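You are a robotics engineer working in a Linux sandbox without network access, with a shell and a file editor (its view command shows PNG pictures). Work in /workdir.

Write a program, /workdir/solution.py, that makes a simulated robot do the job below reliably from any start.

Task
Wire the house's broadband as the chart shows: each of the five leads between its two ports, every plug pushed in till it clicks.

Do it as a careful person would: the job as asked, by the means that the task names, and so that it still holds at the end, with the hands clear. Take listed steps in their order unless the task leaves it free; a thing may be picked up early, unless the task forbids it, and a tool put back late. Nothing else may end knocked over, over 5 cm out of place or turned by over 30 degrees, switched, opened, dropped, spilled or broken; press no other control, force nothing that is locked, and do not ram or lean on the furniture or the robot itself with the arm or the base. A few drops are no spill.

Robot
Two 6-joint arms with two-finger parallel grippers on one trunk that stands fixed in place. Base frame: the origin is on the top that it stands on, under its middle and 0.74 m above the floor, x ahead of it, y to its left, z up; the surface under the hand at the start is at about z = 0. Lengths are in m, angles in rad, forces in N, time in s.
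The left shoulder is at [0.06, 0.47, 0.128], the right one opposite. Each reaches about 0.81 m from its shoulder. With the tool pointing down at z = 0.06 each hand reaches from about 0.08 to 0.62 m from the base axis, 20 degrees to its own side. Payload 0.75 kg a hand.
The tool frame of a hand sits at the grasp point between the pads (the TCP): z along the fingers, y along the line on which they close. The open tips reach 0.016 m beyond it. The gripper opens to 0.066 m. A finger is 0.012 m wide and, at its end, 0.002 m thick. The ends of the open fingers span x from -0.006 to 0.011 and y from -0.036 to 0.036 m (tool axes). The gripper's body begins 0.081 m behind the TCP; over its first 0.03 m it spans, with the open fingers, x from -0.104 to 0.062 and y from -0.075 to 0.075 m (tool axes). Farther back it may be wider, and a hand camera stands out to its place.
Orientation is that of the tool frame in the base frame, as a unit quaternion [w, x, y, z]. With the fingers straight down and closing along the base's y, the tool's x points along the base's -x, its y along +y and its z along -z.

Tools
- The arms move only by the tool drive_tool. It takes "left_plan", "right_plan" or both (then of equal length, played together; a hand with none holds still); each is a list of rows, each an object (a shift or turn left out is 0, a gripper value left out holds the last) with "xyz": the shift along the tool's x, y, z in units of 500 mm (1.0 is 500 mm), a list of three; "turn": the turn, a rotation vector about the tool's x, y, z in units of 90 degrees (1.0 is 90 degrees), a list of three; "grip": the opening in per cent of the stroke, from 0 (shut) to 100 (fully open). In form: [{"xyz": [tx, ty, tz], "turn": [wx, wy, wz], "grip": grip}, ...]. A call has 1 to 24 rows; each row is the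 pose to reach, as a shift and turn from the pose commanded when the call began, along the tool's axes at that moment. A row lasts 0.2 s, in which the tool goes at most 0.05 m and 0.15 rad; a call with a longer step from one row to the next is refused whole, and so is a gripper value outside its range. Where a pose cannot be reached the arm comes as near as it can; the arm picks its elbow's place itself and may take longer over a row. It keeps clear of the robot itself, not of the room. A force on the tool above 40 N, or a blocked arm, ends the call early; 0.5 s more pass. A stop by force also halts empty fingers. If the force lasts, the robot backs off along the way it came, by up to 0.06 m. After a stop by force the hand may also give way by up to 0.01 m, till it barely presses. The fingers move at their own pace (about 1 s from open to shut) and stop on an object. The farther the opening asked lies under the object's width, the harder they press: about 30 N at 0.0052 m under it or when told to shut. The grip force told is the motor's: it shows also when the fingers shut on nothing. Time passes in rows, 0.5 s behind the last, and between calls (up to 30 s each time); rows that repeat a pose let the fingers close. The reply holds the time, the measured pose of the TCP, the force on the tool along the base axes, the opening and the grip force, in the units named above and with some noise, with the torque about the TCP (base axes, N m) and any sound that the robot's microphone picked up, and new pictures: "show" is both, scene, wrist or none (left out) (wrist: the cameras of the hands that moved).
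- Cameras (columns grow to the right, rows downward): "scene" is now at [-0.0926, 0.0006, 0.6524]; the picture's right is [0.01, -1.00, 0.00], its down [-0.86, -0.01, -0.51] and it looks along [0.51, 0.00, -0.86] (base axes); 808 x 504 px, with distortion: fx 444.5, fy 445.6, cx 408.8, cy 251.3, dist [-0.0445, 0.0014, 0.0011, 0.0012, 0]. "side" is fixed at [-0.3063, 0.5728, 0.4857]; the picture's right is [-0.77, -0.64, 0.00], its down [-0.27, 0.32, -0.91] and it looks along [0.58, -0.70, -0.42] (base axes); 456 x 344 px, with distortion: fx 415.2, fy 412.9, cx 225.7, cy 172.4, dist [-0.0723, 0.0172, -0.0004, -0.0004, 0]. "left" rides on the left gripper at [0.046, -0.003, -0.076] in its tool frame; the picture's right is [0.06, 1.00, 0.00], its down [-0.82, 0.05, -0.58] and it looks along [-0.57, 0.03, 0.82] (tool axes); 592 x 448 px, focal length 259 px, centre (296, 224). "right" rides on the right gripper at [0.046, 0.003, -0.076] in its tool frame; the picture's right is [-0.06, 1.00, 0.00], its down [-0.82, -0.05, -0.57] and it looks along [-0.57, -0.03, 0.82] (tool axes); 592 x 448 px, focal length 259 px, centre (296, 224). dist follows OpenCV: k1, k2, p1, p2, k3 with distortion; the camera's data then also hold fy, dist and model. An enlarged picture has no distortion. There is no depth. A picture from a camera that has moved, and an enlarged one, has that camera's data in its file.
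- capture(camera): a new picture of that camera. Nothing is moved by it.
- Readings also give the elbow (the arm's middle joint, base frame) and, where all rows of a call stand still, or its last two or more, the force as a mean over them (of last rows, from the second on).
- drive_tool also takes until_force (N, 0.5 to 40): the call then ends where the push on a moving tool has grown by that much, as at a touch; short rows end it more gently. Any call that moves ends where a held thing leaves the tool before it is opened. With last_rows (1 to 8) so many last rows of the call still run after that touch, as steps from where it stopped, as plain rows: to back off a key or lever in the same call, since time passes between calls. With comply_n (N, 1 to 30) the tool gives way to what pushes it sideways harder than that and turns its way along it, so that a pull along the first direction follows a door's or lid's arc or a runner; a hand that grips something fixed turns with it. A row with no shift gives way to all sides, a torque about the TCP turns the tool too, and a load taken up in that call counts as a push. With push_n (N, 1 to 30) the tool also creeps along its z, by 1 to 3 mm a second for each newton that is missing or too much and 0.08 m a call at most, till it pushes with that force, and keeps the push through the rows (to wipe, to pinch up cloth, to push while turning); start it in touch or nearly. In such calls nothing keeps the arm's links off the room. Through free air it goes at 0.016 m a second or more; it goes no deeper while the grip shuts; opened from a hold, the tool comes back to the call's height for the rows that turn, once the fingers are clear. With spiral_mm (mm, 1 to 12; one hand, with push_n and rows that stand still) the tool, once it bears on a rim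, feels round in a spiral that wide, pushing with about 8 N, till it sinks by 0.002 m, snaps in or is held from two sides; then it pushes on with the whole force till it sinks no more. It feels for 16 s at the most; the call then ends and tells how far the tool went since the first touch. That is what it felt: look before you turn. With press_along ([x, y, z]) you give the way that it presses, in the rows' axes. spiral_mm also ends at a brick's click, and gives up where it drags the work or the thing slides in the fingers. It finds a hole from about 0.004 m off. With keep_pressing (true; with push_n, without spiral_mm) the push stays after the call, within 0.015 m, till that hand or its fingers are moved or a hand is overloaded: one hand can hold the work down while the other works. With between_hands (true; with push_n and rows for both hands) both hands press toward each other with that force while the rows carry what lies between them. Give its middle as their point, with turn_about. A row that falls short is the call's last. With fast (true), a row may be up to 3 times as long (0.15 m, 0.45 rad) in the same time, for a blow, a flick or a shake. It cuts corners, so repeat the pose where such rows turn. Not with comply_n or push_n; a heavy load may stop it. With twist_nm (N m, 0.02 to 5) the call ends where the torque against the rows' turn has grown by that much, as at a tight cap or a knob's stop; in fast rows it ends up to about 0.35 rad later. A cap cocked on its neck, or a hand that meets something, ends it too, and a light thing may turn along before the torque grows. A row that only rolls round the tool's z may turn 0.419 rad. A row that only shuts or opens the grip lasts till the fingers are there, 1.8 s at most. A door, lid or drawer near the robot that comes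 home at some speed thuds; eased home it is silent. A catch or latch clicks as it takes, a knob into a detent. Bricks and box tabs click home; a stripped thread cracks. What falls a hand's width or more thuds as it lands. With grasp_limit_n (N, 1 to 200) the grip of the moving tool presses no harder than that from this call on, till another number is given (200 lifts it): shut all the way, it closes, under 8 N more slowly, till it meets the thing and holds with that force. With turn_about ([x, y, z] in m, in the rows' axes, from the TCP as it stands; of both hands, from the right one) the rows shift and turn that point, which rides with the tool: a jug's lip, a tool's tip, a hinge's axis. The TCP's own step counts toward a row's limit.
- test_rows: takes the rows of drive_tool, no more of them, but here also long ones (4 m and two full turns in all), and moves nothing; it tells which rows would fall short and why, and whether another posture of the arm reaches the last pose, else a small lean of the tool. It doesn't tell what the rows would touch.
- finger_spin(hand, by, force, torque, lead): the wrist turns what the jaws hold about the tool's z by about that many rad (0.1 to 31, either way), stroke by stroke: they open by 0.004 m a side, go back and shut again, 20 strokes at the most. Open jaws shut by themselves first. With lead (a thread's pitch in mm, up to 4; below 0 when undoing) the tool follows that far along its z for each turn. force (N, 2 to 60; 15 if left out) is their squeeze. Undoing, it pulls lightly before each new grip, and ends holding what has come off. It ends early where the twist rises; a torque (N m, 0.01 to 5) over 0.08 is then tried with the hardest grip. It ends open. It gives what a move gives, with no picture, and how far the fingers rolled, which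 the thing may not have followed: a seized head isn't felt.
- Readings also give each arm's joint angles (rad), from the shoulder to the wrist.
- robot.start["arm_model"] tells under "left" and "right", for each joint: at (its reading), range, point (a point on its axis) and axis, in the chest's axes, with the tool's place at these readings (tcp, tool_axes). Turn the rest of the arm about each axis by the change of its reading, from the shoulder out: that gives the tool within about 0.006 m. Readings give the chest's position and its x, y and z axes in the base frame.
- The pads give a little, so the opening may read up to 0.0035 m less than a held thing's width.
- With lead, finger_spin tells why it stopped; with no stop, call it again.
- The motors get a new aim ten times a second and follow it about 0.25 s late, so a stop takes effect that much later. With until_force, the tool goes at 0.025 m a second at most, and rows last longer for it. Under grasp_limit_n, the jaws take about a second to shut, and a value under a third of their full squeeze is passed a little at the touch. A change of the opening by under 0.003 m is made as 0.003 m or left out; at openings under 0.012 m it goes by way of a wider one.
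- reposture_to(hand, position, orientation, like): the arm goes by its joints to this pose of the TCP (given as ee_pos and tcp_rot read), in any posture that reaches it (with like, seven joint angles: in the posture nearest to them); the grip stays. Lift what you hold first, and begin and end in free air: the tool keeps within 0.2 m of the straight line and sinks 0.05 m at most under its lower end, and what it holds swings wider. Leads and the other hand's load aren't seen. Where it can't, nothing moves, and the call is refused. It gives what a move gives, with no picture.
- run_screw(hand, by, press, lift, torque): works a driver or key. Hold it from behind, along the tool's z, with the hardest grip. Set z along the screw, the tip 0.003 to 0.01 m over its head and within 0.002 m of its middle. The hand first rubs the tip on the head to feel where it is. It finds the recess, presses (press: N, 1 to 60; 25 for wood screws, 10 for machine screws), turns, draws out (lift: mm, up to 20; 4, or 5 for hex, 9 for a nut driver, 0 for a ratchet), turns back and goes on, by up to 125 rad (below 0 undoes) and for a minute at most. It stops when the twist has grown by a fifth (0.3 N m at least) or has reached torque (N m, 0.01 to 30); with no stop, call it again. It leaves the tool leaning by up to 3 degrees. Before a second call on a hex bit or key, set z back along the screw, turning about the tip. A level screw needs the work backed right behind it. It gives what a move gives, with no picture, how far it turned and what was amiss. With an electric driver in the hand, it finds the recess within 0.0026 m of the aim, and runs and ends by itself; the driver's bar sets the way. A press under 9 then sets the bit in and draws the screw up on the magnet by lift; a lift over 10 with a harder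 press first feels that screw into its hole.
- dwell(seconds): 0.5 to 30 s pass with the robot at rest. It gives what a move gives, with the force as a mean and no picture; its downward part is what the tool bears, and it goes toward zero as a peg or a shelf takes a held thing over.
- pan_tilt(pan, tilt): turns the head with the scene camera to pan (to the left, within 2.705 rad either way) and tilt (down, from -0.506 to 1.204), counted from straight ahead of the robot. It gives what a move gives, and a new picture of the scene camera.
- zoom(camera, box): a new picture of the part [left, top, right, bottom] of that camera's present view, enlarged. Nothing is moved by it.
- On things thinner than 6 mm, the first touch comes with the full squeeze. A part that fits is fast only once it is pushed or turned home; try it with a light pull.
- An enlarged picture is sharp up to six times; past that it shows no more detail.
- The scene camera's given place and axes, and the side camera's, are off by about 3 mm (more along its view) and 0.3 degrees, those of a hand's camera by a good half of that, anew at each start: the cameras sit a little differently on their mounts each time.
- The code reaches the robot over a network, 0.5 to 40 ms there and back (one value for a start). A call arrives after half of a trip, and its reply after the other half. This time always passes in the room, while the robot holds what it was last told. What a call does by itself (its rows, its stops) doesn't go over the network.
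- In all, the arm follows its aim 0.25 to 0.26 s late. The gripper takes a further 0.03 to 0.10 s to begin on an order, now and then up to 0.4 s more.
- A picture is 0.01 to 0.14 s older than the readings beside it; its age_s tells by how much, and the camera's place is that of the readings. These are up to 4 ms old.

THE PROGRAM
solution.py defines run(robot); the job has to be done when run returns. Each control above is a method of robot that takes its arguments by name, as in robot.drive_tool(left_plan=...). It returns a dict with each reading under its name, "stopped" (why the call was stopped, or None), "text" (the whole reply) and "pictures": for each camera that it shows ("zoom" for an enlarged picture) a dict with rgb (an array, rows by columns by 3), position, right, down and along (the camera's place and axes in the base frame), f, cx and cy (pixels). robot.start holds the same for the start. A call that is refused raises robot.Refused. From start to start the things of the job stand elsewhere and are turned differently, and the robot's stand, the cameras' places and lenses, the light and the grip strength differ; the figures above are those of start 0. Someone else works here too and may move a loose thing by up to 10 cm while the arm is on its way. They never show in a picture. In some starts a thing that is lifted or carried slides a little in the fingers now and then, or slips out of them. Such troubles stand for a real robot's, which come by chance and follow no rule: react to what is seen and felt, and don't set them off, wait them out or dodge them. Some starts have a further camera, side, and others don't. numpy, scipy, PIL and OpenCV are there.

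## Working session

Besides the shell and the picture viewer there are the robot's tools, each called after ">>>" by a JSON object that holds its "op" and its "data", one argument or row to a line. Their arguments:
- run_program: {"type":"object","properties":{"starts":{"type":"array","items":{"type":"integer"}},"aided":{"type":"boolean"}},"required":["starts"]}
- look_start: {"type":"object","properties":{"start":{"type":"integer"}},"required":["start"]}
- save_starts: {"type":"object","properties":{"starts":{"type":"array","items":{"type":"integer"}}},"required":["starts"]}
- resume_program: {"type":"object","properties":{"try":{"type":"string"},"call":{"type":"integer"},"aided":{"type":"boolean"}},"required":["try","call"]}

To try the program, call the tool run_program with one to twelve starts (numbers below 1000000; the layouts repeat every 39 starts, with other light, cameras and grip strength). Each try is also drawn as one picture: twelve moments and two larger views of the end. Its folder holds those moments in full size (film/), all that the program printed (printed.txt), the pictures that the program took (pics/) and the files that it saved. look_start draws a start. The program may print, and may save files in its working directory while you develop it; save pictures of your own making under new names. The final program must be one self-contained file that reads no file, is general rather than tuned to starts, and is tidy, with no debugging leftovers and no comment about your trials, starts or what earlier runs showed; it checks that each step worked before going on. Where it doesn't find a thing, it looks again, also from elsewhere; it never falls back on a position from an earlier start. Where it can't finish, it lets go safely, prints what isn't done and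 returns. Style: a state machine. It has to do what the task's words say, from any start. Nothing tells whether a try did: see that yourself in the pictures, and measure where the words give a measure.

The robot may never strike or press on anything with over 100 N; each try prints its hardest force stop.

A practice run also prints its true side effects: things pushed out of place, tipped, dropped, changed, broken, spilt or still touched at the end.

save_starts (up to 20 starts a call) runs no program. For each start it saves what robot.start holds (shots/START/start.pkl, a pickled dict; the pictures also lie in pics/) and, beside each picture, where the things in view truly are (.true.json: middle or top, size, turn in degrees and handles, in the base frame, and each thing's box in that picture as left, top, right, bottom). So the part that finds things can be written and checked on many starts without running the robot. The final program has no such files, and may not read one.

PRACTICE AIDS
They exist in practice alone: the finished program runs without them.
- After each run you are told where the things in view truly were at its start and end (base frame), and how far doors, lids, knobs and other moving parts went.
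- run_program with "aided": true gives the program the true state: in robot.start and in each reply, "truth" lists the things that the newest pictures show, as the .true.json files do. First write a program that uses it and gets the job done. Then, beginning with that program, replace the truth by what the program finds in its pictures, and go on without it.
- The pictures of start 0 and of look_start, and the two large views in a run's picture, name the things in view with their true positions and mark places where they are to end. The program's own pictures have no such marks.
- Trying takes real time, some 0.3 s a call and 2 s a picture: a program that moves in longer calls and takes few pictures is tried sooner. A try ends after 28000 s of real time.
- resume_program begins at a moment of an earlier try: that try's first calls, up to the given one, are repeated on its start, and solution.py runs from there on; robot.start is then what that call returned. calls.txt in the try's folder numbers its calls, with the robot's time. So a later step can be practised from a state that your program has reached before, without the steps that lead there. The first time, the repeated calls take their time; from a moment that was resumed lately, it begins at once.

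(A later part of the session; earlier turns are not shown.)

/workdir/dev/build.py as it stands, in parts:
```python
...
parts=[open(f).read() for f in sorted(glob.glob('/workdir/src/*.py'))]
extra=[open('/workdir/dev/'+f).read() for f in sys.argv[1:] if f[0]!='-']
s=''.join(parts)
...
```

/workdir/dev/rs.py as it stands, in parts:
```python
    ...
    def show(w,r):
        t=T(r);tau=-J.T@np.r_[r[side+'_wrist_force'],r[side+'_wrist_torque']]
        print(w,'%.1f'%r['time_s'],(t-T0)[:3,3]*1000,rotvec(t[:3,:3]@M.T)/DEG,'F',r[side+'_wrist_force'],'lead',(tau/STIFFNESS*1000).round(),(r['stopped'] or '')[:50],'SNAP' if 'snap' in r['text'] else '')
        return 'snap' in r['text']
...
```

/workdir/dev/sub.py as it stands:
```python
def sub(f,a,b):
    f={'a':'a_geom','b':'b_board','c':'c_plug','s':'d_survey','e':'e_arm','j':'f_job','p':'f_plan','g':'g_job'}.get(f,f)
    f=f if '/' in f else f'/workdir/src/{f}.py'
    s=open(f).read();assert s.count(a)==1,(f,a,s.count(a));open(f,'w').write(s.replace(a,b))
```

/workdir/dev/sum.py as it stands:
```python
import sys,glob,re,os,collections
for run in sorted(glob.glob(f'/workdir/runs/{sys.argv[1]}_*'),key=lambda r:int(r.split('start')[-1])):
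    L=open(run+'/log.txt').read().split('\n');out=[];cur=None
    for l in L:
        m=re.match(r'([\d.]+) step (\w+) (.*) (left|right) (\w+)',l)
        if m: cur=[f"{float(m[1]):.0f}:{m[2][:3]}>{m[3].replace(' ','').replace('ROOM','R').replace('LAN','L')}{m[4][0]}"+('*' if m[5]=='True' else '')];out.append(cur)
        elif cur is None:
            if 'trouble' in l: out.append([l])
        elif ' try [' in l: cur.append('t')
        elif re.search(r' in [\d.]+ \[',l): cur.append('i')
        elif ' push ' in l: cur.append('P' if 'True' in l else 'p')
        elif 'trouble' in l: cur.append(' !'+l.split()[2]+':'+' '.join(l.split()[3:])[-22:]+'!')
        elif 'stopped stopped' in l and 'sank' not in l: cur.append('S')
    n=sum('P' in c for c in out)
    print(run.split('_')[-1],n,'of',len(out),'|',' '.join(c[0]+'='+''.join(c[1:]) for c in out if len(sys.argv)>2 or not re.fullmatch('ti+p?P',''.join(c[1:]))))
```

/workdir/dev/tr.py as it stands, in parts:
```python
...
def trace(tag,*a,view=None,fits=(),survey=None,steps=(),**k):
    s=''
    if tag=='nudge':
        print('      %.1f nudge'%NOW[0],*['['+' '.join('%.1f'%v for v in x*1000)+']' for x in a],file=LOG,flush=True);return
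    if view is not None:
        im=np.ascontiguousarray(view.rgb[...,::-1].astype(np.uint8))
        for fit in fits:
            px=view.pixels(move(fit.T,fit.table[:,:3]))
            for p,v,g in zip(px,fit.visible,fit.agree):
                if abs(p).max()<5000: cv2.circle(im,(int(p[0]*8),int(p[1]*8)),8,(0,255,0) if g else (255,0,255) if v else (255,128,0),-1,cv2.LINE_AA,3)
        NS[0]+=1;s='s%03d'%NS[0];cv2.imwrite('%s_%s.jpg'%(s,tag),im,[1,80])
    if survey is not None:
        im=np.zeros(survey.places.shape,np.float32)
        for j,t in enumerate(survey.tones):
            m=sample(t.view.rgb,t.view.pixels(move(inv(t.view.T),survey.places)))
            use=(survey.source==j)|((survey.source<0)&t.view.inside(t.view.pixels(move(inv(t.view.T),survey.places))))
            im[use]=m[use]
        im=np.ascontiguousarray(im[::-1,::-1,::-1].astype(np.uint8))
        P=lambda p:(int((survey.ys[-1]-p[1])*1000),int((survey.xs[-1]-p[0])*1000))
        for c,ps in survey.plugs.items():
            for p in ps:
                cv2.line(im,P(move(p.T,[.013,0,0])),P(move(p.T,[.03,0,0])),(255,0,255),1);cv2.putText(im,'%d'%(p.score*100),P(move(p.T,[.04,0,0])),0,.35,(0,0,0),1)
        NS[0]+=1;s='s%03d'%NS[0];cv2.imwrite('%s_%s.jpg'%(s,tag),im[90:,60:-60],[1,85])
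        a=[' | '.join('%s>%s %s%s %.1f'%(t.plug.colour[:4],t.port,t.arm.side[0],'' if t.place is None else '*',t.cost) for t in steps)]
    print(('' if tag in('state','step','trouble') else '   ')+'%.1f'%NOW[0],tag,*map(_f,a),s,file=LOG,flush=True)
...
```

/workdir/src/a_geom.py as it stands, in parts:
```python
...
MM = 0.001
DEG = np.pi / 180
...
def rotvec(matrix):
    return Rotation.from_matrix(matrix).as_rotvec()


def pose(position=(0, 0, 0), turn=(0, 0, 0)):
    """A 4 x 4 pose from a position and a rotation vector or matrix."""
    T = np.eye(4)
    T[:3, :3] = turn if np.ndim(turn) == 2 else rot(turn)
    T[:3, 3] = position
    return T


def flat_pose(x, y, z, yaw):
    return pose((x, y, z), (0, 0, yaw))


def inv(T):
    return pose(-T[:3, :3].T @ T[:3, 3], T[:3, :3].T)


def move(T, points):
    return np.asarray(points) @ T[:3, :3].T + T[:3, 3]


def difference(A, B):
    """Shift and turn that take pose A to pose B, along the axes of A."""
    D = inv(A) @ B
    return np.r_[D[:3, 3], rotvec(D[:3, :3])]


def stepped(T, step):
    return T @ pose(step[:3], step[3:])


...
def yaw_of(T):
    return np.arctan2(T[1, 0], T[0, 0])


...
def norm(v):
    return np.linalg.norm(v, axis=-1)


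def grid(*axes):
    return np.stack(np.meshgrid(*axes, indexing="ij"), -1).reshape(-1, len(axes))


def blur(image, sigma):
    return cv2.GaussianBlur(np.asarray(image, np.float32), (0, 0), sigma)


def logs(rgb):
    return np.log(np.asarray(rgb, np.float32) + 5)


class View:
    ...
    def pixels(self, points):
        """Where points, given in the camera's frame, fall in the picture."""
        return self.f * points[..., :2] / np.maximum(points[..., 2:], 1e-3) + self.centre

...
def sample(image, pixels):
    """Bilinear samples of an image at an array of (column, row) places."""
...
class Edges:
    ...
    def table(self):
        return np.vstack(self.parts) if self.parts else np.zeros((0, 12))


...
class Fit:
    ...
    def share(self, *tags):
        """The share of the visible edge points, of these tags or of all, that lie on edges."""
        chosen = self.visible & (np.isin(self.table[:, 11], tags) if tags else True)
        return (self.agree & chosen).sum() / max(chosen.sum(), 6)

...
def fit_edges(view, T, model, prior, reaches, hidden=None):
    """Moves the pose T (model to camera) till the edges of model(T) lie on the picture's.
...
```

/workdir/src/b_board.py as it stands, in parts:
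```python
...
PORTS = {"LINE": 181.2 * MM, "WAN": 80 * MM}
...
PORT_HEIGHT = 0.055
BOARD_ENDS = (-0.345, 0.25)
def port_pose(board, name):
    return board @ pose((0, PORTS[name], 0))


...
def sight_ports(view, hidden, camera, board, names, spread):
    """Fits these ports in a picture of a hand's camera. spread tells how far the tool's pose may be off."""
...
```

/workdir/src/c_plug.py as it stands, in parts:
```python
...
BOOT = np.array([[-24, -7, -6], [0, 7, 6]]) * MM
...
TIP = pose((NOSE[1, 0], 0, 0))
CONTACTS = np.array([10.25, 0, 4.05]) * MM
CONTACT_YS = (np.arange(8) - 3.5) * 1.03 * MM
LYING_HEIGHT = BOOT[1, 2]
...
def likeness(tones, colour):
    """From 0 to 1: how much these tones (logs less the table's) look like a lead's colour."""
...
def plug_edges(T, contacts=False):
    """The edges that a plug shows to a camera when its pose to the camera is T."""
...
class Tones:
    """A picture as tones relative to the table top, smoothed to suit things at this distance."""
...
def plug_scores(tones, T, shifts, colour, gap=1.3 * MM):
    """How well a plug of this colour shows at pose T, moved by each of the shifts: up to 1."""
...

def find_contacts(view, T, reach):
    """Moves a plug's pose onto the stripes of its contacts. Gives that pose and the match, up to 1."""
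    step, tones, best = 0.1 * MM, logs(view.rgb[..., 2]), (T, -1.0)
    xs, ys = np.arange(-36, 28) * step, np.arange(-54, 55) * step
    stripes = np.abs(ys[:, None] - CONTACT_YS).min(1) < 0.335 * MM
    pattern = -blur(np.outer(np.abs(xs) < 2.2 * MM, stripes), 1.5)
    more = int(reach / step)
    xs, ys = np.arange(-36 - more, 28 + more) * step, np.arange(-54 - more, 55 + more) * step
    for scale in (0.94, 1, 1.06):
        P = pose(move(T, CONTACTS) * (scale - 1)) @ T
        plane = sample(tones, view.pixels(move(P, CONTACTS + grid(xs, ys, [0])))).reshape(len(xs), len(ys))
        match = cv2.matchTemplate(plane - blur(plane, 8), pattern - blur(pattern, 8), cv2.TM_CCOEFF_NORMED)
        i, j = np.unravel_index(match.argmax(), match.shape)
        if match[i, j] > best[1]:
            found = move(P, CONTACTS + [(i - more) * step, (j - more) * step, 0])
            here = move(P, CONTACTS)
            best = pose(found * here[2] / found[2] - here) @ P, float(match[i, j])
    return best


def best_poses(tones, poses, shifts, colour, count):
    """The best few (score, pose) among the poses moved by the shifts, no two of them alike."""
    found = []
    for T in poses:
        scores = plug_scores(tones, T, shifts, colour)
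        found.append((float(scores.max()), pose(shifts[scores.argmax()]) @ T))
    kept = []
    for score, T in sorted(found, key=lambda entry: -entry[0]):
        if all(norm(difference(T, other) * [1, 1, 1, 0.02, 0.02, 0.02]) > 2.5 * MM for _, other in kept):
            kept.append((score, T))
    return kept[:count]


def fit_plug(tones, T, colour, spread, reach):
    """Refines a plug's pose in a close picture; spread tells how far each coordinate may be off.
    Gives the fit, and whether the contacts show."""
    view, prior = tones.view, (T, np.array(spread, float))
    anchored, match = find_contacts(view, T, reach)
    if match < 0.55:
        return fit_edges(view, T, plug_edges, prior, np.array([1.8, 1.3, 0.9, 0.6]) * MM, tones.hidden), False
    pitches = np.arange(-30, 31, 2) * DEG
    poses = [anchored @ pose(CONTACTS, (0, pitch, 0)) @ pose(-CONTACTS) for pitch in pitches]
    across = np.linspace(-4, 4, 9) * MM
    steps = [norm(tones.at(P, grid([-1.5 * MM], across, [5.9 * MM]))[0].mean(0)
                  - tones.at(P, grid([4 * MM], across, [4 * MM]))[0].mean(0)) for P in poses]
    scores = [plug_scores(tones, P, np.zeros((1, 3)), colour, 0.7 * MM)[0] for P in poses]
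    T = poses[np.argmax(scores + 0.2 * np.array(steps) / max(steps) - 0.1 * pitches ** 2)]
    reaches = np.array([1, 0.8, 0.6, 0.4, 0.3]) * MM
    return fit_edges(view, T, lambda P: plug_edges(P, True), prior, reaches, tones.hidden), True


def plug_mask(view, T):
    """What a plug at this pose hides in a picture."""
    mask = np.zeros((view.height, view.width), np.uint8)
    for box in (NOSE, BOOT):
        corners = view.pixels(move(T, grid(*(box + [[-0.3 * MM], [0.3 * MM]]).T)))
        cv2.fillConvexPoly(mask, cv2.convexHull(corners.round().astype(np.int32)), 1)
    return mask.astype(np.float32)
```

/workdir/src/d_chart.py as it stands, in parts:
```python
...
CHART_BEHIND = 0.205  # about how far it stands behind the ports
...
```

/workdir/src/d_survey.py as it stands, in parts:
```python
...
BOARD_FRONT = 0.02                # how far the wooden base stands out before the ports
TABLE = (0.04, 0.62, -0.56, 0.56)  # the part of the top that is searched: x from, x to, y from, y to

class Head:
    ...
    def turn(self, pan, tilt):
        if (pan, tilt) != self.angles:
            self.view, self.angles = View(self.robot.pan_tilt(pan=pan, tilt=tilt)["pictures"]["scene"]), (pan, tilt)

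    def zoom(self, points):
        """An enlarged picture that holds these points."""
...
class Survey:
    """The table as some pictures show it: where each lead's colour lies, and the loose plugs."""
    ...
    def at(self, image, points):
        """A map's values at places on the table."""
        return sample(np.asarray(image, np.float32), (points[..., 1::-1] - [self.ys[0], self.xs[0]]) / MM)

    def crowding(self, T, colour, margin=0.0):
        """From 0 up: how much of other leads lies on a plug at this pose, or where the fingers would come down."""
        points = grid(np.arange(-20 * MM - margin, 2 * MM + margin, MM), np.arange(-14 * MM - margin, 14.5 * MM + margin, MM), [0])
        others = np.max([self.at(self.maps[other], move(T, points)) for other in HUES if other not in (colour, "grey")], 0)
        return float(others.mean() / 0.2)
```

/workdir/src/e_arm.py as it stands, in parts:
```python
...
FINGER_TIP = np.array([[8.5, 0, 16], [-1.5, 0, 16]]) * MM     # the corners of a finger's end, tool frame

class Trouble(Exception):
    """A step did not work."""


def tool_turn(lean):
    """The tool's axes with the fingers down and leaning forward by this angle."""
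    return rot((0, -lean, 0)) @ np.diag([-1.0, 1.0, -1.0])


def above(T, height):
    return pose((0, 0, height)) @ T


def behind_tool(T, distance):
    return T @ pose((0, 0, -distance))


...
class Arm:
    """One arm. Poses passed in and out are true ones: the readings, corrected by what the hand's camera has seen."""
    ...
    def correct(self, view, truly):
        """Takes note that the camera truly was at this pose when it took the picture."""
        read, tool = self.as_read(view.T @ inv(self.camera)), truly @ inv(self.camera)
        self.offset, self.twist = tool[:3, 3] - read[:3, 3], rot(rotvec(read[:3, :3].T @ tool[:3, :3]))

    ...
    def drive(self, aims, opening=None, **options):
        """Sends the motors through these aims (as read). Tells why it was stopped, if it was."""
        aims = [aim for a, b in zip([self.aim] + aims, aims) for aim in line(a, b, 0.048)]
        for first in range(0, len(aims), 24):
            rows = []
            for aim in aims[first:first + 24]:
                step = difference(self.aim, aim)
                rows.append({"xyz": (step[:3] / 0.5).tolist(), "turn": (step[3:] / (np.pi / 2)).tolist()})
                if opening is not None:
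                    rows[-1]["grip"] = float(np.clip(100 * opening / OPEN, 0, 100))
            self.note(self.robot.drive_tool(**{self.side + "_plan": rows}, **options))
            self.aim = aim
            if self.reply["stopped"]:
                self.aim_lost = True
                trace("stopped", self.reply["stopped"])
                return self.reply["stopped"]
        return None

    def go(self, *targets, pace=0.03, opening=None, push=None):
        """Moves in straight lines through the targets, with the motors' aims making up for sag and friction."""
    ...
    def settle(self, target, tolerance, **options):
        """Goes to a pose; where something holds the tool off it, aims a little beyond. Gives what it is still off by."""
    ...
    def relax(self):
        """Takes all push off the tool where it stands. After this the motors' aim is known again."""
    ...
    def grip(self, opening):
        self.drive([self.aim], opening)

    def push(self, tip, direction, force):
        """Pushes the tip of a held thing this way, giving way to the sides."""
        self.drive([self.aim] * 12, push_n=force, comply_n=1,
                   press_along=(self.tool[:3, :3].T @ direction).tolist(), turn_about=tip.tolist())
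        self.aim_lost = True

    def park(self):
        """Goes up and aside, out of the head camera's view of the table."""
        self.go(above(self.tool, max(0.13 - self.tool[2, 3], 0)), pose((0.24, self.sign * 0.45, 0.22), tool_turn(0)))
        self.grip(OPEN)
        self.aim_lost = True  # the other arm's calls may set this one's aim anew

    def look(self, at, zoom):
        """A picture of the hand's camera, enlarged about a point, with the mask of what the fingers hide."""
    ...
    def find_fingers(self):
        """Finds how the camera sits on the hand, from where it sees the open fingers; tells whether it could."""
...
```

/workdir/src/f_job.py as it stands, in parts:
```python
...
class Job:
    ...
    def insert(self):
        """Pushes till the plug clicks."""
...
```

```bash
cd /workdir && git mv 2>/dev/null; mv src/f_job.py src/g_job.py && python3 - <<'E'
import sys;sys.path.insert(0,'dev')
from sub import sub
# ---- plug vision
s=open('src/c_plug.py').read()
a=s.index('def find_contacts');b=s.index('def best_poses')
s=s[:a]+'''def find_contacts(view, T, reach, scales):
    """Moves a plug's pose onto the stripes of its contacts: by up to reach along and across the plug,
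    and nearer or farther by these scales. Gives that pose and the match, up to 1."""
    step, tones, best = 0.1 * MM, logs(view.rgb[..., 2]), (T, -1.0)
    xs, ys = np.arange(-36, 28) * step, np.arange(-54, 55) * step
    stripes = np.abs(ys[:, None] - CONTACT_YS).min(1) < 0.335 * MM
    pattern = -blur(np.outer(np.abs(xs) < 2.2 * MM, stripes), 1.5)
    along, across = (int(distance / step) for distance in reach)
    xs, ys = np.arange(-36 - along, 28 + along) * step, np.arange(-54 - across, 55 + across) * step
    for scale in scales:
        P = pose(move(T, CONTACTS) * (scale - 1)) @ T
        plane = sample(tones, view.pixels(move(P, CONTACTS + grid(xs, ys, [0])))).reshape(len(xs), len(ys))
        match = cv2.matchTemplate(plane - blur(plane, 8), pattern - blur(pattern, 8), cv2.TM_CCOEFF_NORMED)
        i, j = np.unravel_index(match.argmax(), match.shape)
        if match[i, j] > best[1]:
            best = P @ pose(((i - along) * step, (j - across) * step, 0)), float(match[i, j])
    return best


'''+s[b:]
a=s.index('def fit_plug');b=s.index('def plug_mask')
s=s[:a]+'''def fit_plug(tones, T, colour, spread, reach, scales):
    """Refines a plug's pose in a close picture; spread tells how far each coordinate may be off.
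    Gives the fit, and whether the contacts show."""
    view, prior = tones.view, (T, np.array(spread, float))
    anchored, match = find_contacts(view, T, reach, scales)
    if match < 0.55:
        return fit_edges(view, T, plug_edges, prior, np.array([1.8, 1.3, 0.9, 0.6]) * MM, tones.hidden), False
    across = np.linspace(-4, 4, 9) * MM
    for axis, most in ((2, spread[5]), (1, 3 * spread[4])):
        angles = np.linspace(-most, most, 1 + 2 * int(most / (2 * DEG)))
        poses = [anchored @ pose(CONTACTS, angle * np.eye(3)[axis]) @ pose(-CONTACTS) for angle in angles]
        steps = [norm(tones.at(P, grid([-1.5 * MM], across, [5.9 * MM]))[0].mean(0)
                      - tones.at(P, grid([4 * MM], across, [4 * MM]))[0].mean(0)) for P in poses]
        scores = [plug_scores(tones, P, np.zeros((1, 3)), colour, 0.7 * MM)[0] for P in poses]
        anchored = poses[np.argmax(scores + 0.2 * np.array(steps) / max(steps) - 0.1 * angles ** 2)]
    reaches = np.array([1, 0.8, 0.6, 0.4, 0.3]) * MM
    return fit_edges(view, anchored, lambda P: plug_edges(P, True), prior, reaches, tones.hidden), True


def find_lying(tones, T, colour, reach):
    """Finds a plug on the table, within reach of the pose T. Gives its score, its fit and whether the contacts show."""
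    across = np.arange(-reach, reach + MM, 1.3 * MM)
    shifts = grid(across, across, np.array([-0.3, 0, 0.3]) * reach) @ T[:3, :3].T
    poses = [T @ pose(turn=(0, 0, yaw)) for yaw in np.arange(-15, 16, 5) * DEG]
    score, T = best_poses(tones, poses, shifts, colour, 1)[0]
    spread = [5 * MM] * 3 + [5 * DEG, 5 * DEG, 6.1 * DEG]
    return score, *fit_plug(tones, T, colour, spread, (4 * MM, 3 * MM), np.linspace(0.92, 1.08, 5))


def find_held(tones, T, colour):
    """Finds a plug between the fingers, where it may have slid and tipped from the pose T."""
    spread = [6 * MM, 2 * MM, 5 * MM, 1 * DEG, 10 * DEG, 1 * DEG]
    return fit_plug(tones, T, colour, spread, (16 * MM, 2.5 * MM), np.linspace(0.88, 1.12, 7))


def find_cord(tones, T, colour, reach):
    """Finds a cord that runs along the x of the pose T, within reach to the side. Gives its score and pose."""
    offsets, found = np.arange(-reach, reach, 0.5 * MM), []
    for yaw in np.arange(-30, 31, 5) * DEG:
        P, shifts = T @ pose(turn=(0, 0, yaw)), offsets[:, None] * T[:3, 1]
        strips = (tones.at(P, grid(np.arange(-22, 4, 2), ys, [0]) * MM, shifts) for ys in ([-1.5, 0, 1.5], [-5, 5]))
        on, beside = ((likeness(strip, colour) * usable).mean(1) for strip, usable in strips)
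        scores = on - 0.4 * beside - 0.1 * (offsets / reach) ** 2 - 0.2 * yaw ** 2
        found.append((scores.max(), pose(shifts[scores.argmax()]) @ P))
    return max(found, key=lambda entry: entry[0])


'''+s[b:]
open('src/c_plug.py','w').write(s)
# ---- survey
s=open('src/d_survey.py').read()
a=s.index('    def crowding')
s=s[:a]+'''    def follow(self, colour, start, heading):
        """The course of a cord from a place and heading on, across the gaps where it is hidden."""
        cord, turns = blur(self.maps[colour], 1.2), np.linspace(-0.36, 0.36, 7)
        courses, headings, scores = start[None, None, :2], np.array([heading]), np.zeros(1)
        best = (0.0, courses[0])
        for _ in range(int(LEAD_LENGTH / CORD_STEP)):
            headings = (headings[:, None] + turns).ravel()
            ends = np.repeat(courses[:, -1], len(turns), 0) + CORD_STEP * np.c_[np.cos(headings), np.sin(headings)]
            scores = (scores[:, None] - 2 * turns ** 2).ravel() + self.at(cord, ends) - 0.25
            order = np.argsort(-scores)
            cells = np.c_[ends / (2 * MM), headings / 0.15][order].round()
            kept = order[np.sort(np.unique(cells, axis=0, return_index=True)[1])[:200]]
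            courses = np.concatenate([courses[kept // len(turns)], ends[kept, None]], 1)
            headings, scores = headings[kept], scores[kept]
            best = max(best, (scores[0], courses[0]), key=lambda entry: entry[0])
        return best[1]
'''
s=s.replace('''TABLE = (0.04''','''LEAD_LENGTH, CORD_STEP = 0.45, 0.005
TABLE = (0.04''')
open('src/d_survey.py','w').write(s)
E
cat > src/f_plan.py <<'E'


# ---------------------------------------------------- choosing what to do next

LEANS = np.array([30, 25, 35, 20, 40]) * DEG
CLEAR_BY = 0.052  # how far the hand comes and goes along its fingers, so as to pass the plugs in the ports
CORD_HEIGHT = 2.5 * MM


def grasp_pose(lean):
    """The tool in a plug's frame, with the finger ends just above the table and behind the boot's front."""
    corners = FINGER_TIP @ tool_turn(lean).T
    return pose((-5.7 * MM - corners[:, 0].max(), 0, -4.8 * MM - corners[:, 2].min()), tool_turn(lean))


def ahead(T, distance):
    return T @ pose((distance, 0, 0))


@dataclass
class Step:
    """One errand: an arm takes a lead and brings its plug to the port, or only to a better place on the table."""
    colour: str
    port: str
    spot: np.ndarray   # what the fingers take: the plug's frame, or a like one on its cord
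    behind: float      # how far behind the plug that is
    to_port: bool
    cost: float
    arm: Arm = None
    grasp: np.ndarray = None


class Planner:
    """Weighs the errands that the table offers."""

    def __init__(self, arms, board, chart):
        self.arms, self.board, self.chart = arms, board, chart
        self.table, self.wired, self.tried = None, set(), []

    def next_step(self, table):
        self.table = table
        steps = sorted((step for colour in self.chart for step in self.steps_for(colour)), key=lambda step: step.cost)
        trace("survey", survey=table, steps=steps)
        for step in steps:
            if self.choose_grasp(step) and (step.to_port or self.place_for(step, inv(step.grasp)) is not None):
                self.tried.append((step.port, step.spot[:2, 3].copy()))
                return step
        return None

    def on_board(self, points):
        return move(inv(self.board), points)

    def loose_plugs(self, colour):
        plugs = [plug for plug in self.table.plugs[colour] if plug.score > (0.7 if colour == "grey" else 0.6)]
        return [plug for plug in plugs if self.table.at(self.table.open, move(plug.T, BOOT.mean(0))) > 0.5]

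    def steps_for(self, colour):
        ports = [port for port in self.chart[colour] if port not in self.wired]
        plugs = self.loose_plugs(colour)[:len(ports)]
        others = self.other_leads(colour, True)
        ends = []
        if len(plugs) == 2:
            left = plugs[0].T[:3, 1] + plugs[1].T[:3, 1]
            pairs = zip(sorted(plugs, key=lambda plug: -plug.T[:3, 3] @ left), ports)
        else:
            pairs = itertools.product(plugs, ports)
        for plug, port in pairs:
            cost = 0 if len(ports) == 1 else 15 + 3 * (len(plugs) < 2) + self.beginning_cost(colour, plug, port)
            ends.append((port, plug.T, self.table.follow(colour, plug.T[:3, 3], yaw_of(plug.T) + np.pi), cost))
        if len(ports) == 1:
            seated = port_pose(self.board, self.other_port(colour, ports[0]))
            ends.append((ports[0], None, self.table.follow(colour, seated[:3, 3], yaw_of(seated) + np.pi)[::-1], 4))
        for port, plug, course, cost in ends:
            spots = [] if plug is None else [(plug, 0, True, 0), (plug, 0, False, 2.5)]
            for k in range(9, min(32, len(course) - 4), 2):
                way = course[k - 1] - course[k + 3]
                spot = flat_pose(*course[k], CORD_HEIGHT, np.arctan2(way[1], way[0]))
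                spots.append((spot, k * CORD_STEP, False, 3 + k / 6))
            for spot, behind, to_port, more in spots:
                more += 10 * self.crowding(others, spot)
                more += sum(0.5 + 4 * (norm(at - spot[:2, 3]) < 12 * MM) for name, at in self.tried if name == port)
                yield Step(colour, port, spot, behind, to_port, cost + more)

    def other_port(self, colour, port):
        return next(name for name in self.chart[colour] if name != port)

    def other_leads(self, colour, lying):
        """A map of the other leads; if lying, the cords that hang high from their ports count for little."""
        low = ((-self.on_board(self.table.places)[..., 0] - 0.03) / 0.08).clip(0.2, 1) if lying else 1
        return np.max([self.table.maps[other] * (low if self.wired & set(ports) else 1)
                       for other, ports in self.chart.items() if other != colour], 0)

    def crowding(self, others, spot, margin=0):
        """About how many cords lie where the fingers would come down on this spot."""
        points = grid(np.arange(-20 - margin, 2 + margin), np.arange(-14 - margin, 15 + margin), [0]) * MM
        return float(self.table.at(others, move(spot, points)).mean() / 0.2)

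    def beginning_cost(self, colour, plug, port):
        """A lead is best begun with the plug that draws its loop open, which leaves the other one in the clear,
        and when it will not come to lie on the loose plugs of others."""
        left, right = (PORTS[name] for name in self.chart[colour])
        opening = (PORTS[port] - self.on_board(plug.T[:3, 3])[1]) * (1 if PORTS[port] == left else -1)
        half, along = (left - right) / 2, np.linspace(-1, 1, 101)
        depth = 0.034 + (0.215 - 0.42 * half) * (1 - np.abs(along) ** (0.24 / half))
        loop = move(self.board, np.c_[-depth, right + half * (1 + along), 0 * along])[:, :2]
        covered = sum(np.exp(-(norm(loop - move(loose.T, [-0.008, 0, 0])[:2]) / 0.028) ** 2).max()
                      for other in self.chart if other != colour for loose in self.loose_plugs(other)[:2])
        return 3 * covered - np.clip(opening, -0.1, 0.06) / 0.02

    def hand_is_clear(self, tool):
        """Whether the hand keeps off the board, its boxes and the plugs in them, on its way down to this pose."""
        x, y, z = self.on_board(np.vstack([move(behind_tool(tool, back), HAND) for back in (0, 0.015, 0.03)])).T
        hit = (y > BOARD_ENDS[0]) & (y < BOARD_ENDS[1]) & np.where(z < -0.033, x > -0.023, (x > -0.004) & (z < 0.036))
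        for port in self.wired:
            hit |= (x > -0.038) & (np.abs(z) < 0.01) & (np.abs(y - PORTS[port]) < 0.01)
        return not hit.any()

    def port_ease(self, arm, port, grasp):
        seat = port_pose(self.board, port)
        return arm.ease(seat @ grasp, ahead(seat, -0.05) @ grasp)

    def choose_grasp(self, step):
        """Gives the step the arm and the lean that suit it best; tells whether any do."""
        choices = []
        for arm, (rank, lean) in itertools.product(self.arms, enumerate(LEANS)):
            grasp = grasp_pose(lean)
            tool = step.spot @ grasp
            ease = arm.ease(tool, behind_tool(tool, CLEAR_BY)) if self.hand_is_clear(tool) else 0
            if step.to_port and ease:
                ease = min(ease, self.port_ease(arm, step.port, grasp))
            if ease > 0.3:
                lever = abs(port_pose(self.board, step.port)[1, 3] - arm.chain.points[0][1])
                choices.append((1 - ease + 0.05 * rank + lever, arm, grasp))
        if choices:
            _, step.arm, step.grasp = min(choices, key=lambda choice: choice[0])
        return bool(choices)

    def place_for(self, step, held):
        """A clear place for the step's plug, from where an arm can take it to its port. Gives the tool's pose there."""
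        other = self.other_port(step.colour, step.port)
        outward = np.sign(PORTS[step.port] - PORTS[other])
        others, now = self.other_leads(step.colour, False), self.on_board(ahead(step.spot, step.behind)[:3, 3])[:2]
        places = []
        for x, y in grid(-np.arange(0.085, 0.23, 0.015), PORTS[step.port] + np.arange(-0.24, 0.25, 0.015)):
            span = outward * (y - PORTS[other])
            if other in self.wired and (span < 0.06 or np.hypot(x, span) > 0.27):
                continue
            place = self.board @ flat_pose(x, y, LYING_HEIGHT - PORT_HEIGHT, outward * 20 * DEG * (other in self.wired))
            cost = 10 * self.crowding(others, place, 10) + norm(now - (x, y)) / 0.1 + abs(y - PORTS[step.port]) / 0.2
            cost += sum(2 * (norm(at - place[:2, 3]) < 0.025) for name, at in self.tried if name == step.port)
            places.append((cost + (other not in self.wired) * max(outward * (now[1] - y), 0) / 0.03, place))
        usual = grasp_pose(LEANS[0])
        for _, place in sorted(places, key=lambda entry: entry[0]):
            tool = ahead(place, -step.behind) @ inv(held)
            if step.arm.ease(tool, above(tool, 0.08)) > 0.4 and any(
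                    arm.ease(place @ usual, pose((0.015, -0.02 * arm.sign, 0)) @ place @ usual) > 0.6
                    and self.port_ease(arm, step.port, usual) > 0.3 for arm in self.arms):
                return tool
        return None
E
cat > src/g_job.py <<'E'


# -------------------------------------------------------------------- the job

CARRY_HEIGHT = 0.088
HEAD_POSES = [(0, 0.9), (0.3, 0.9), (-0.3, 0.9), (0, 0.7), (0, 1.1)]
ENTERED = 4.5 * MM
MOST_ROUNDS = 22


def level(T):
    return flat_pose(*T[:3, 3], yaw_of(T))


class Job:
    """The state machine. Each state does its part, checks it and gives the next state."""

    def __init__(self, robot):
        self.robot, self.head = robot, Head(robot)
        self.arms = [Arm(robot, "left"), Arm(robot, "right")]
        self.board = self.plan = self.step = self.arm = self.held = self.beyond = None
        self.rounds = self.attempts = 0

    def run(self):
        state = self.clear_view
        while state:
            trace("state", state.__name__)
            try:
                state = state()
            except (Trouble, self.robot.Refused) as trouble:
                print(f"{state.__name__}: {trouble}")
                trace("trouble", state.__name__, str(trouble))
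                state = {self.recover: self.let_go, self.lay_down: self.let_go, self.let_go: None}.get(
                    state, self.recover if self.step else None)
        if self.plan is None:
            print("Not done: no lead is wired.")
            return
        for colour, ports in self.plan.chart.items():
            for port in set(ports) - self.plan.wired:
                print(f"Not done: the {colour} lead is not in {port}.")

    # Getting to know the place

    def clear_view(self):
        for arm in self.arms:
            arm.park()
        return self.find_board

    def find_board(self):
        for pan, tilt in HEAD_POSES:
            self.head.turn(pan, tilt)
            self.board = find_board(self.head.zoom(grid([0.33, 0.53], [-0.42, 0.38], [PORT_HEIGHT])))
            if self.board is not None:
                trace("board", self.board[:3, 3], yaw_of(self.board))
                return self.read_chart
        raise Trouble("the ports were not found")

    def read_chart(self):
        corners = move(self.board, grid([CHART_BEHIND], [-0.36, 0.24], [-0.03, 0.32]))
        for pan, tilt in HEAD_POSES:
            self.head.turn(pan, tilt)
            chart = read_chart(self.head.zoom(corners), self.board)
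            if chart:
                self.plan = Planner(self.arms, self.board, chart)
                return self.calibrate
        raise Trouble("the chart could not be read")

    def calibrate(self):
        """Each hand looks at its fingers and at the ports, to learn how it lies beside its readings."""
        for arm in self.arms:
            middle = PORTS["LAN 2"] + 0.01 if arm.sign > 0 else (PORTS["ROOM 2"] + PORTS["ROOM 3"]) / 2
            fingers = arm.find_fingers()
            for back, aside in ((0.12, 0), (0.15, 0.02), (0.10, 0.01)):
                place = self.board @ pose((-back, middle + arm.sign * aside, 0.045), tool_turn(25 * DEG))
                arm.go(place)
                fingers = fingers or arm.find_fingers()
                view, hidden = arm.look(move(self.board, [0, middle, 0]), 1.8)
                fit = sight_ports(view, hidden, arm.camera, self.board, PORTS, np.r_[[8 * MM] * 3, 2 * DEG, 2 * DEG, 3 * DEG])
                if fingers and fit.share() > 0.8 and fit.agree.sum() > 200:
                    break
            else:
                arm.park()
                raise Trouble(f"the {arm.side} hand did not see the ports")
            arm.correct(view, self.board @ inv(fit.T))
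            trace("calibrated", arm.side, np.r_[arm.offset, rotvec(arm.twist)], view=view, fits=[fit])
            arm.park()
        return self.survey

    def survey(self):
        self.step = None
        self.rounds += 1
        if len(self.plan.wired) == len(PORTS):
            return None
        if self.rounds > MOST_ROUNDS:
            raise Trouble("too many tries")
        for pan, tilt in HEAD_POSES:
            self.head.turn(pan, tilt)
            views = [self.head.zoom(grid([0.06, self.board[0, 3]], ys, [0])) for ys in ([-0.52, 0.03], [-0.03, 0.52])]
            self.step = self.plan.next_step(Survey(views, self.board))
            if self.step:
                self.arm = self.step.arm
                trace("step", self.step.colour, self.step.port, self.arm.side, not self.step.to_port, self.step.behind)
                return self.hover
        raise Trouble("no loose end of a lead was found within reach")

    # Taking a lead

    def see_spot(self, reach):
        """Looks for what the step takes, within reach of where it is expected, and corrects its pose."""
        arm, step = self.arm, self.step
        view, hidden = arm.look(move(step.spot, BOOT.mean(0)), 3.2)
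        arm.white = np.median(view.rgb[hidden < 0.5], 0)
        T = inv(view.T) @ step.spot
        tones = Tones(view, arm.white, T[2, 3], hidden)
        if step.behind:
            score, T = find_cord(tones, T, step.colour, reach)
            trace("cord", score, difference(step.spot, view.T @ T), view=view)
            found = score > 0.4
        else:
            score, fit, contacts = find_lying(tones, T, step.colour, reach)
            trace("plug", score, contacts, fit.share(), difference(step.spot, view.T @ fit.T), view=view, fits=[fit])
            found, T = score > 0.6 and fit.share() > 0.5, fit.T
        if not found:
            raise Trouble(f"the {step.colour} lead is not where it was seen")
        step.spot = level(view.T @ T)

    def hover(self):
        far = behind_tool(self.step.spot @ self.step.grasp, 0.072)
        if self.arm.go(above(far, 0.05), far, opening=0.044):
            raise Trouble("the hand was stopped on its way to the lead")
        self.see_spot(0.02)
        return self.descend

    def descend(self):
        """The fingers go down shut, so that no cord above gets between them, and open just over what they take."""
        arm, step = self.arm, self.step
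        arm.go(behind_tool(step.spot @ step.grasp, 0.072), opening=0.002)
        arm.settle(behind_tool(step.spot @ step.grasp, 0.021), 4 * MM, pace=0.012)
        arm.grip(0.026)
        self.see_spot(0.008)
        for distance, tolerance in ((0.015, 1.6 * MM), (0, 2.2 * MM)):
            target = behind_tool(step.spot @ step.grasp, distance)
            error = arm.settle(target, tolerance, pace=0.004, opening=0.021) @ step.spot[:3, :3]
            trace("down", np.r_[error, 0, 0, 0], arm.force)
            if (np.abs(error) > (9 * MM if step.behind else [4 * MM, 3 * MM, 4.5 * MM])).any():
                raise Trouble("the fingers did not get down beside the lead")
        return self.grasp

    def grasp(self):
        arm, step = self.arm, self.step
        arm.grip(0)
        trace("width", arm.width)
        if not (0.0015 if step.behind else 0.009) < arm.width < 0.0145:
            raise Trouble("the fingers did not close on the lead alone")
        error = difference(step.spot, arm.tool @ inv(step.grasp))
        self.held = inv(step.grasp) @ pose((-error[0], 0, -error[2]))
        return self.lift

    def see_held(self, view):
        """Finds anew how the plug sits in the fingers."""
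        arm = self.arm
        if arm.width < 0.009:
            raise Trouble("the plug has slipped out of the fingers")
        T = inv(arm.camera) @ self.held
        fit, contacts = find_held(Tones(view, arm.white, T[2, 3]), T, self.step.colour)
        trace("held", contacts, fit.share(), difference(inv(self.step.grasp), arm.camera @ fit.T), view=view, fits=[fit])
        if not contacts or fit.share() < 0.7:
            raise Trouble("the plug does not show in the fingers as it should")
        self.held = arm.camera @ fit.T
        ends = move(inv(self.held), FINGER_TIP)[:, 0]
        lean = np.arcsin(self.held[2, 0])
        if ends.max() > -1.5 * MM or ends.min() < -0.026 or not 12 * DEG < lean < 50 * DEG:
            raise Trouble("the plug has slid too far in the fingers")

    def lift(self):
        arm, step = self.arm, self.step
        drawn = pose(-min(step.behind, 0.03) * step.spot[:3, 0]) @ behind_tool(arm.tool, 0.016)
        clear = behind_tool(drawn, CLEAR_BY - 0.016)
        if arm.go(drawn, clear, above(clear, CARRY_HEIGHT - (clear @ self.held)[2, 3]), pace=0.015):
            raise Trouble("the lead is caught")
        if not step.to_port:
            return self.lay_down
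        self.see_held(arm.look(move(arm.tool @ self.held, CONTACTS), 3.5)[0])
        return self.carry

    def lay_down(self):
        """Lays the held plug on a clear place. One that hangs from its cord is drawn backward as it comes down."""
        arm, step = self.arm, self.step
        tool = self.plan.place_for(step, self.held)
        if tool is None:
            tool = step.spot @ inv(self.held)
        over = above(pose(min(step.behind, 0.07) * (tool @ self.held)[:3, 0]) @ tool, CARRY_HEIGHT - LYING_HEIGHT)
        trace("lay", tool[:3, 3])
        arm.go(above(arm.tool, max(over[2, 3] - arm.tool[2, 3], 0)), over, above(tool, 0.012), pace=0.018)
        arm.go(above(tool, 0.002), pace=0.004)
        return self.let_go

    # Plugging it in

    def tip_error(self):
        """Where the held plug's tip lies in the frame of its port."""
        return difference(port_pose(self.board, self.step.port), self.arm.tool @ self.held @ TIP)

    def carry(self):
        arm, port = self.arm, port_pose(self.board, self.step.port)
        tip = inv(self.held @ TIP)
        via = above(ahead(port, -0.035), CARRY_HEIGHT - PORT_HEIGHT)
        clear = min(-0.035 - move(inv(port), (arm.tool @ self.held @ TIP)[:3, 3])[0], 0)
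        if arm.go(pose(port[:3, 0] * clear) @ arm.tool, via @ tip, ahead(port, -0.026) @ tip, pace=0.022):
            raise Trouble("the lead is caught")
        self.attempts = 0
        self.sight(4 * MM, 24)
        return self.line_up

    def sight(self, spread, least):
        """Sees the held plug and its port in one picture, and corrects the poses of both."""
        arm, port = self.arm, self.step.port
        view, hidden = arm.look(move(arm.tool @ self.held, CONTACTS + [0, 0, 0.004]), 3.5)
        self.see_held(view)
        hidden = np.maximum(hidden, plug_mask(view, inv(arm.camera) @ self.held))
        fit = sight_ports(view, hidden, arm.camera, self.board, [port], np.r_[[spread] * 3, [spread / 0.25] * 3])
        before = arm.tool
        if fit.agree.sum() >= least and fit.share() > 0.6:
            arm.correct(view, self.board @ inv(fit.T))
        trace("sight", fit.agree.sum(), fit.share(), difference(before, arm.tool), self.tip_error(), view=view, fits=[fit])
        if least > 20 and (fit.agree.sum() < least or fit.share() <= 0.6):
            raise Trouble(f"{port} is not in sight")

    def line_up(self):
        """Brings the tip up to the port. What it is off by at each halt is allowed for at the next."""
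        arm, port = self.arm, port_pose(self.board, self.step.port)
        self.attempts += 1
        self.beyond = np.zeros(6)
        for gap in (0.009, 0.003):
            arm.go(stepped(ahead(port, -gap), self.beyond) @ inv(self.held @ TIP), pace=gap / 3 + MM)
            error = self.tip_error() * [0, 1, 1, 1, 1, 1]
            trace("at" if gap > 0.005 else "try", self.tip_error())
            self.beyond -= 0.6 * error.clip(-1.5 * MM, 1.5 * MM)
            if gap > 0.005:
                self.sight(1.2 * MM, 16)
        return self.enter if np.abs(error[:3]).max() < 2 * MM and np.abs(error[3:]).max() < 2 * DEG else self.back_off

    def enter(self):
        """Slides the tip into the port, with a light push once it is there."""
        arm, port, tip = self.arm, port_pose(self.board, self.step.port), self.held @ TIP
        arm.clicked = False
        for force in (0, 2, 4.5, 7):
            depth = max(self.tip_error()[0] + 2.5 * MM, 1.5 * MM)
            arm.go(stepped(ahead(port, depth), self.beyond) @ inv(tip), pace=0.0015, push=(tip[:3, 3], force * port[:3, 0]))
            trace("in", force, self.tip_error(), arm.force)
            if self.tip_error()[0] > ENTERED:
                return self.push_home
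        return self.back_off

    def push_home(self):
        """Pushes harder and harder till the plug clicks."""
        arm, inward, tip = self.arm, self.board[:3, 0], (self.held @ TIP)[:3, 3]
        stopped = arm.go(pose(2 * MM * inward) @ arm.tool, pace=MM, push=(tip, 10 * inward))
        for force in (13, 16, 19, 22, 25, 27):
            if arm.clicked or stopped:
                break
            stopped = arm.push(tip, inward, force)
            trace("push", force, self.tip_error(), arm.force, arm.clicked)
        arm.relax()
        trace("relaxed", self.tip_error(), arm.force, arm.clicked)
        if not arm.clicked:
            return self.back_off
        self.plan.wired.add(self.step.port)
        return self.let_go

    def back_off(self):
        arm, inward = self.arm, self.board[:3, 0]
        arm.go(pose(inward * (-0.022 - self.tip_error()[0])) @ arm.tool, pace=0.004)
        trace("back", self.tip_error())
        if self.attempts == 3:
            raise Trouble(f"the plug did not go into {self.step.port}")
        self.sight(1.5 * MM, 16)
        return self.line_up

    def let_go(self):
        arm = self.arm
        arm.grip(0.021)
        self.held = None
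        arm.go(behind_tool(arm.tool, CLEAR_BY), pace=0.01)
        arm.park()
        return self.survey

    def recover(self):
        """After a step that failed: draws back what the hand still holds, so that it can be laid down."""
        arm = self.arm
        arm.relax()
        if self.held is None or arm.width < 0.0015:
            return self.let_go
        back = min(-0.06 - move(inv(self.board), (arm.tool @ self.held)[:3, 3])[0], 0)
        arm.go(pose(self.board[:3, 0] * back) @ arm.tool, pace=0.01)
        return self.lay_down


def run(robot):
    Job(robot).run()
E
python3 - <<'E'
import sys;sys.path.insert(0,'/workdir/dev')
from sub import sub
sub('e','''

class Trouble''','''# Points on the half-open fingers and on the gripper's body, tool frame.
HAND = np.array([(x, side * y, z) for z in range(16, -82, -6) for side in (-1, 1)
                 for x in np.linspace(-4.3 + 0.17 * z, 10.1 - 0.1 * z, 3)
                 for y in np.linspace(13, 13 + np.interp(z, [-81, -30, 16], [45, 38, 2]), 7)]
                + grid(range(-104, 63, 15), range(-75, 76, 15), [-81]).tolist()) * MM


class Trouble''')
sub('e','''        self.drive([self.aim] * 12, push_n=force, comply_n=1,
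                   press_along=(self.tool[:3, :3].T @ direction).tolist(), turn_about=tip.tolist())
        self.aim_lost = True
''','''        self.aim_lost = True
        return self.drive([self.aim] * 7, push_n=force, comply_n=1,
                          press_along=(self.tool[:3, :3].T @ direction).tolist(), turn_about=tip.tolist())
''')
sub('/workdir/dev/tr.py',"""'%s>%s %s%s %.1f'%(t.plug.colour[:4],t.port,t.arm.side[0],'' if t.place is None else '*',t.cost) for t in steps)""","""'%s>%s %s %.1f'%(t.colour[:4],t.port,'' if t.to_port else '*%d'%(t.behind*1000),t.cost) for t in steps[:12])""")
sub('/workdir/dev/tr.py',"""        NS[0]+=1;s='s%03d'%NS[0];cv2.imwrite('%s_%s.jpg'%(s,tag),im[90:,60:-60],[1,85])""","""        for t in steps[:14]:
            if t.behind: cv2.circle(im,P(t.spot[:3,3]),2,(255,255,255),-1)
        NS[0]+=1;s='s%03d'%NS[0];cv2.imwrite('%s_%s.jpg'%(s,tag),im[90:,60:-60],[1,85])""")
open('/workdir/dev/tr.py','a').write('''
def _dump(name):
    f=globals()[name]
    def g(tones,*a):
        v=tones.view
        pickle.dump(dict(name=name,png=cv2.imencode('.png',v.rgb.astype(np.uint8))[1],f=v.f,centre=v.centre,T=v.T,hidden=None if tones.hidden is None else cv2.imencode('.png',tones.hidden.astype(np.uint8))[1],white=WH[0],args=a),open('s%03d.pkl'%(NS[0]+1),'wb'))
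        return f(tones,*a)
    globals()[name]=g
WH=[0];_ti=Tones.__init__
def _t(self,view,white,*a): WH[0]=white;_ti(self,view,white,*a)
Tones.__init__=_t
for n in ('find_lying','find_held','find_cord'): _dump(n)
_ns=Planner.next_step
def _x(self,table):
    pickle.dump(dict(views=[dict(png=cv2.imencode('.png',t.view.rgb.astype(np.uint8))[1],f=t.view.f,centre=t.view.centre,T=t.view.T) for t in table.tones],board=self.board,chart=self.chart,wired=self.wired,tried=self.tried,cal=[(a.offset,a.twist) for a in self.arms]),open('s%03d.pkl'%(NS[0]+1),'wb'))
    return _ns(self,table)
Planner.next_step=_x
''')
sub('/workdir/dev/sum.py',"""(left|right) (\\w+)',l)""","""(left|right) (\\w+) ?(\\S*)',l)""")
sub('/workdir/dev/sum.py',"""('*' if m[5]=='True' else '')""","""('*%d'%(1000*float(m[6] or 0)) if m[5]=='True' else '')""")
sub('/workdir/dev/sum.py',"""elif ' push ' in l: cur.append('P' if 'True' in l else 'p')""","""elif ' push ' in l: cur.append('p')
        elif ' relaxed ' in l and 'True' in l: cur.append('P')""")
sub('/workdir/dev/sum.py',"ti+p?P","ti+p*P")
E
python3 dev/build.py tr.py && cat dev/ts.py | head -30
```

```text
from vis import *
import time
G=src();G['trace']=print;globals().update(G)
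for run in sorted(glob.glob('/workdir/runs/012_*')):
    n=int(run.split('start')[1]);Z=[View(loadpic(p)) for p in sorted(glob.glob(run+'/pics/*zoom.png'))]
    B=find_board(Z[0]);print('==',n,None if B is None else B[:3,3]*1000)
    if B is None: continue
    print(read_chart(Z[1],B))
    t0=time.time();S=Survey(Z[2:4],B);t0=time.time()-t0
    tr={}
    for f in glob.glob(f'/workdir/shots/{n}/**/*.true.json',recursive=True):
        d=json.load(open(f));d=d['things'] if isinstance(d,dict) else d
        for t in d:
            if 'plug' in t['name']: tr[tuple(t['centre'])]=t
    out=[]
    for c,ps in S.plugs.items():
        for p in ps:
            m=move(p.T,[-.0105,0,0]);cand=[t for t in tr.values() if t['name'].startswith(c)]
            t=min(cand,key=lambda t:norm(m-t['centre'])) if cand else None
            out.append('%s %.2f (%d,%d,%d)'%(c[:3],p.score,*((m-t['centre'])[:2]*1000),wrap(yaw_of(p.T)-(t['yaw']+90)*DEG)/DEG) if t else c+'?')
    print(round(t0,1),' | '.join(out))
```

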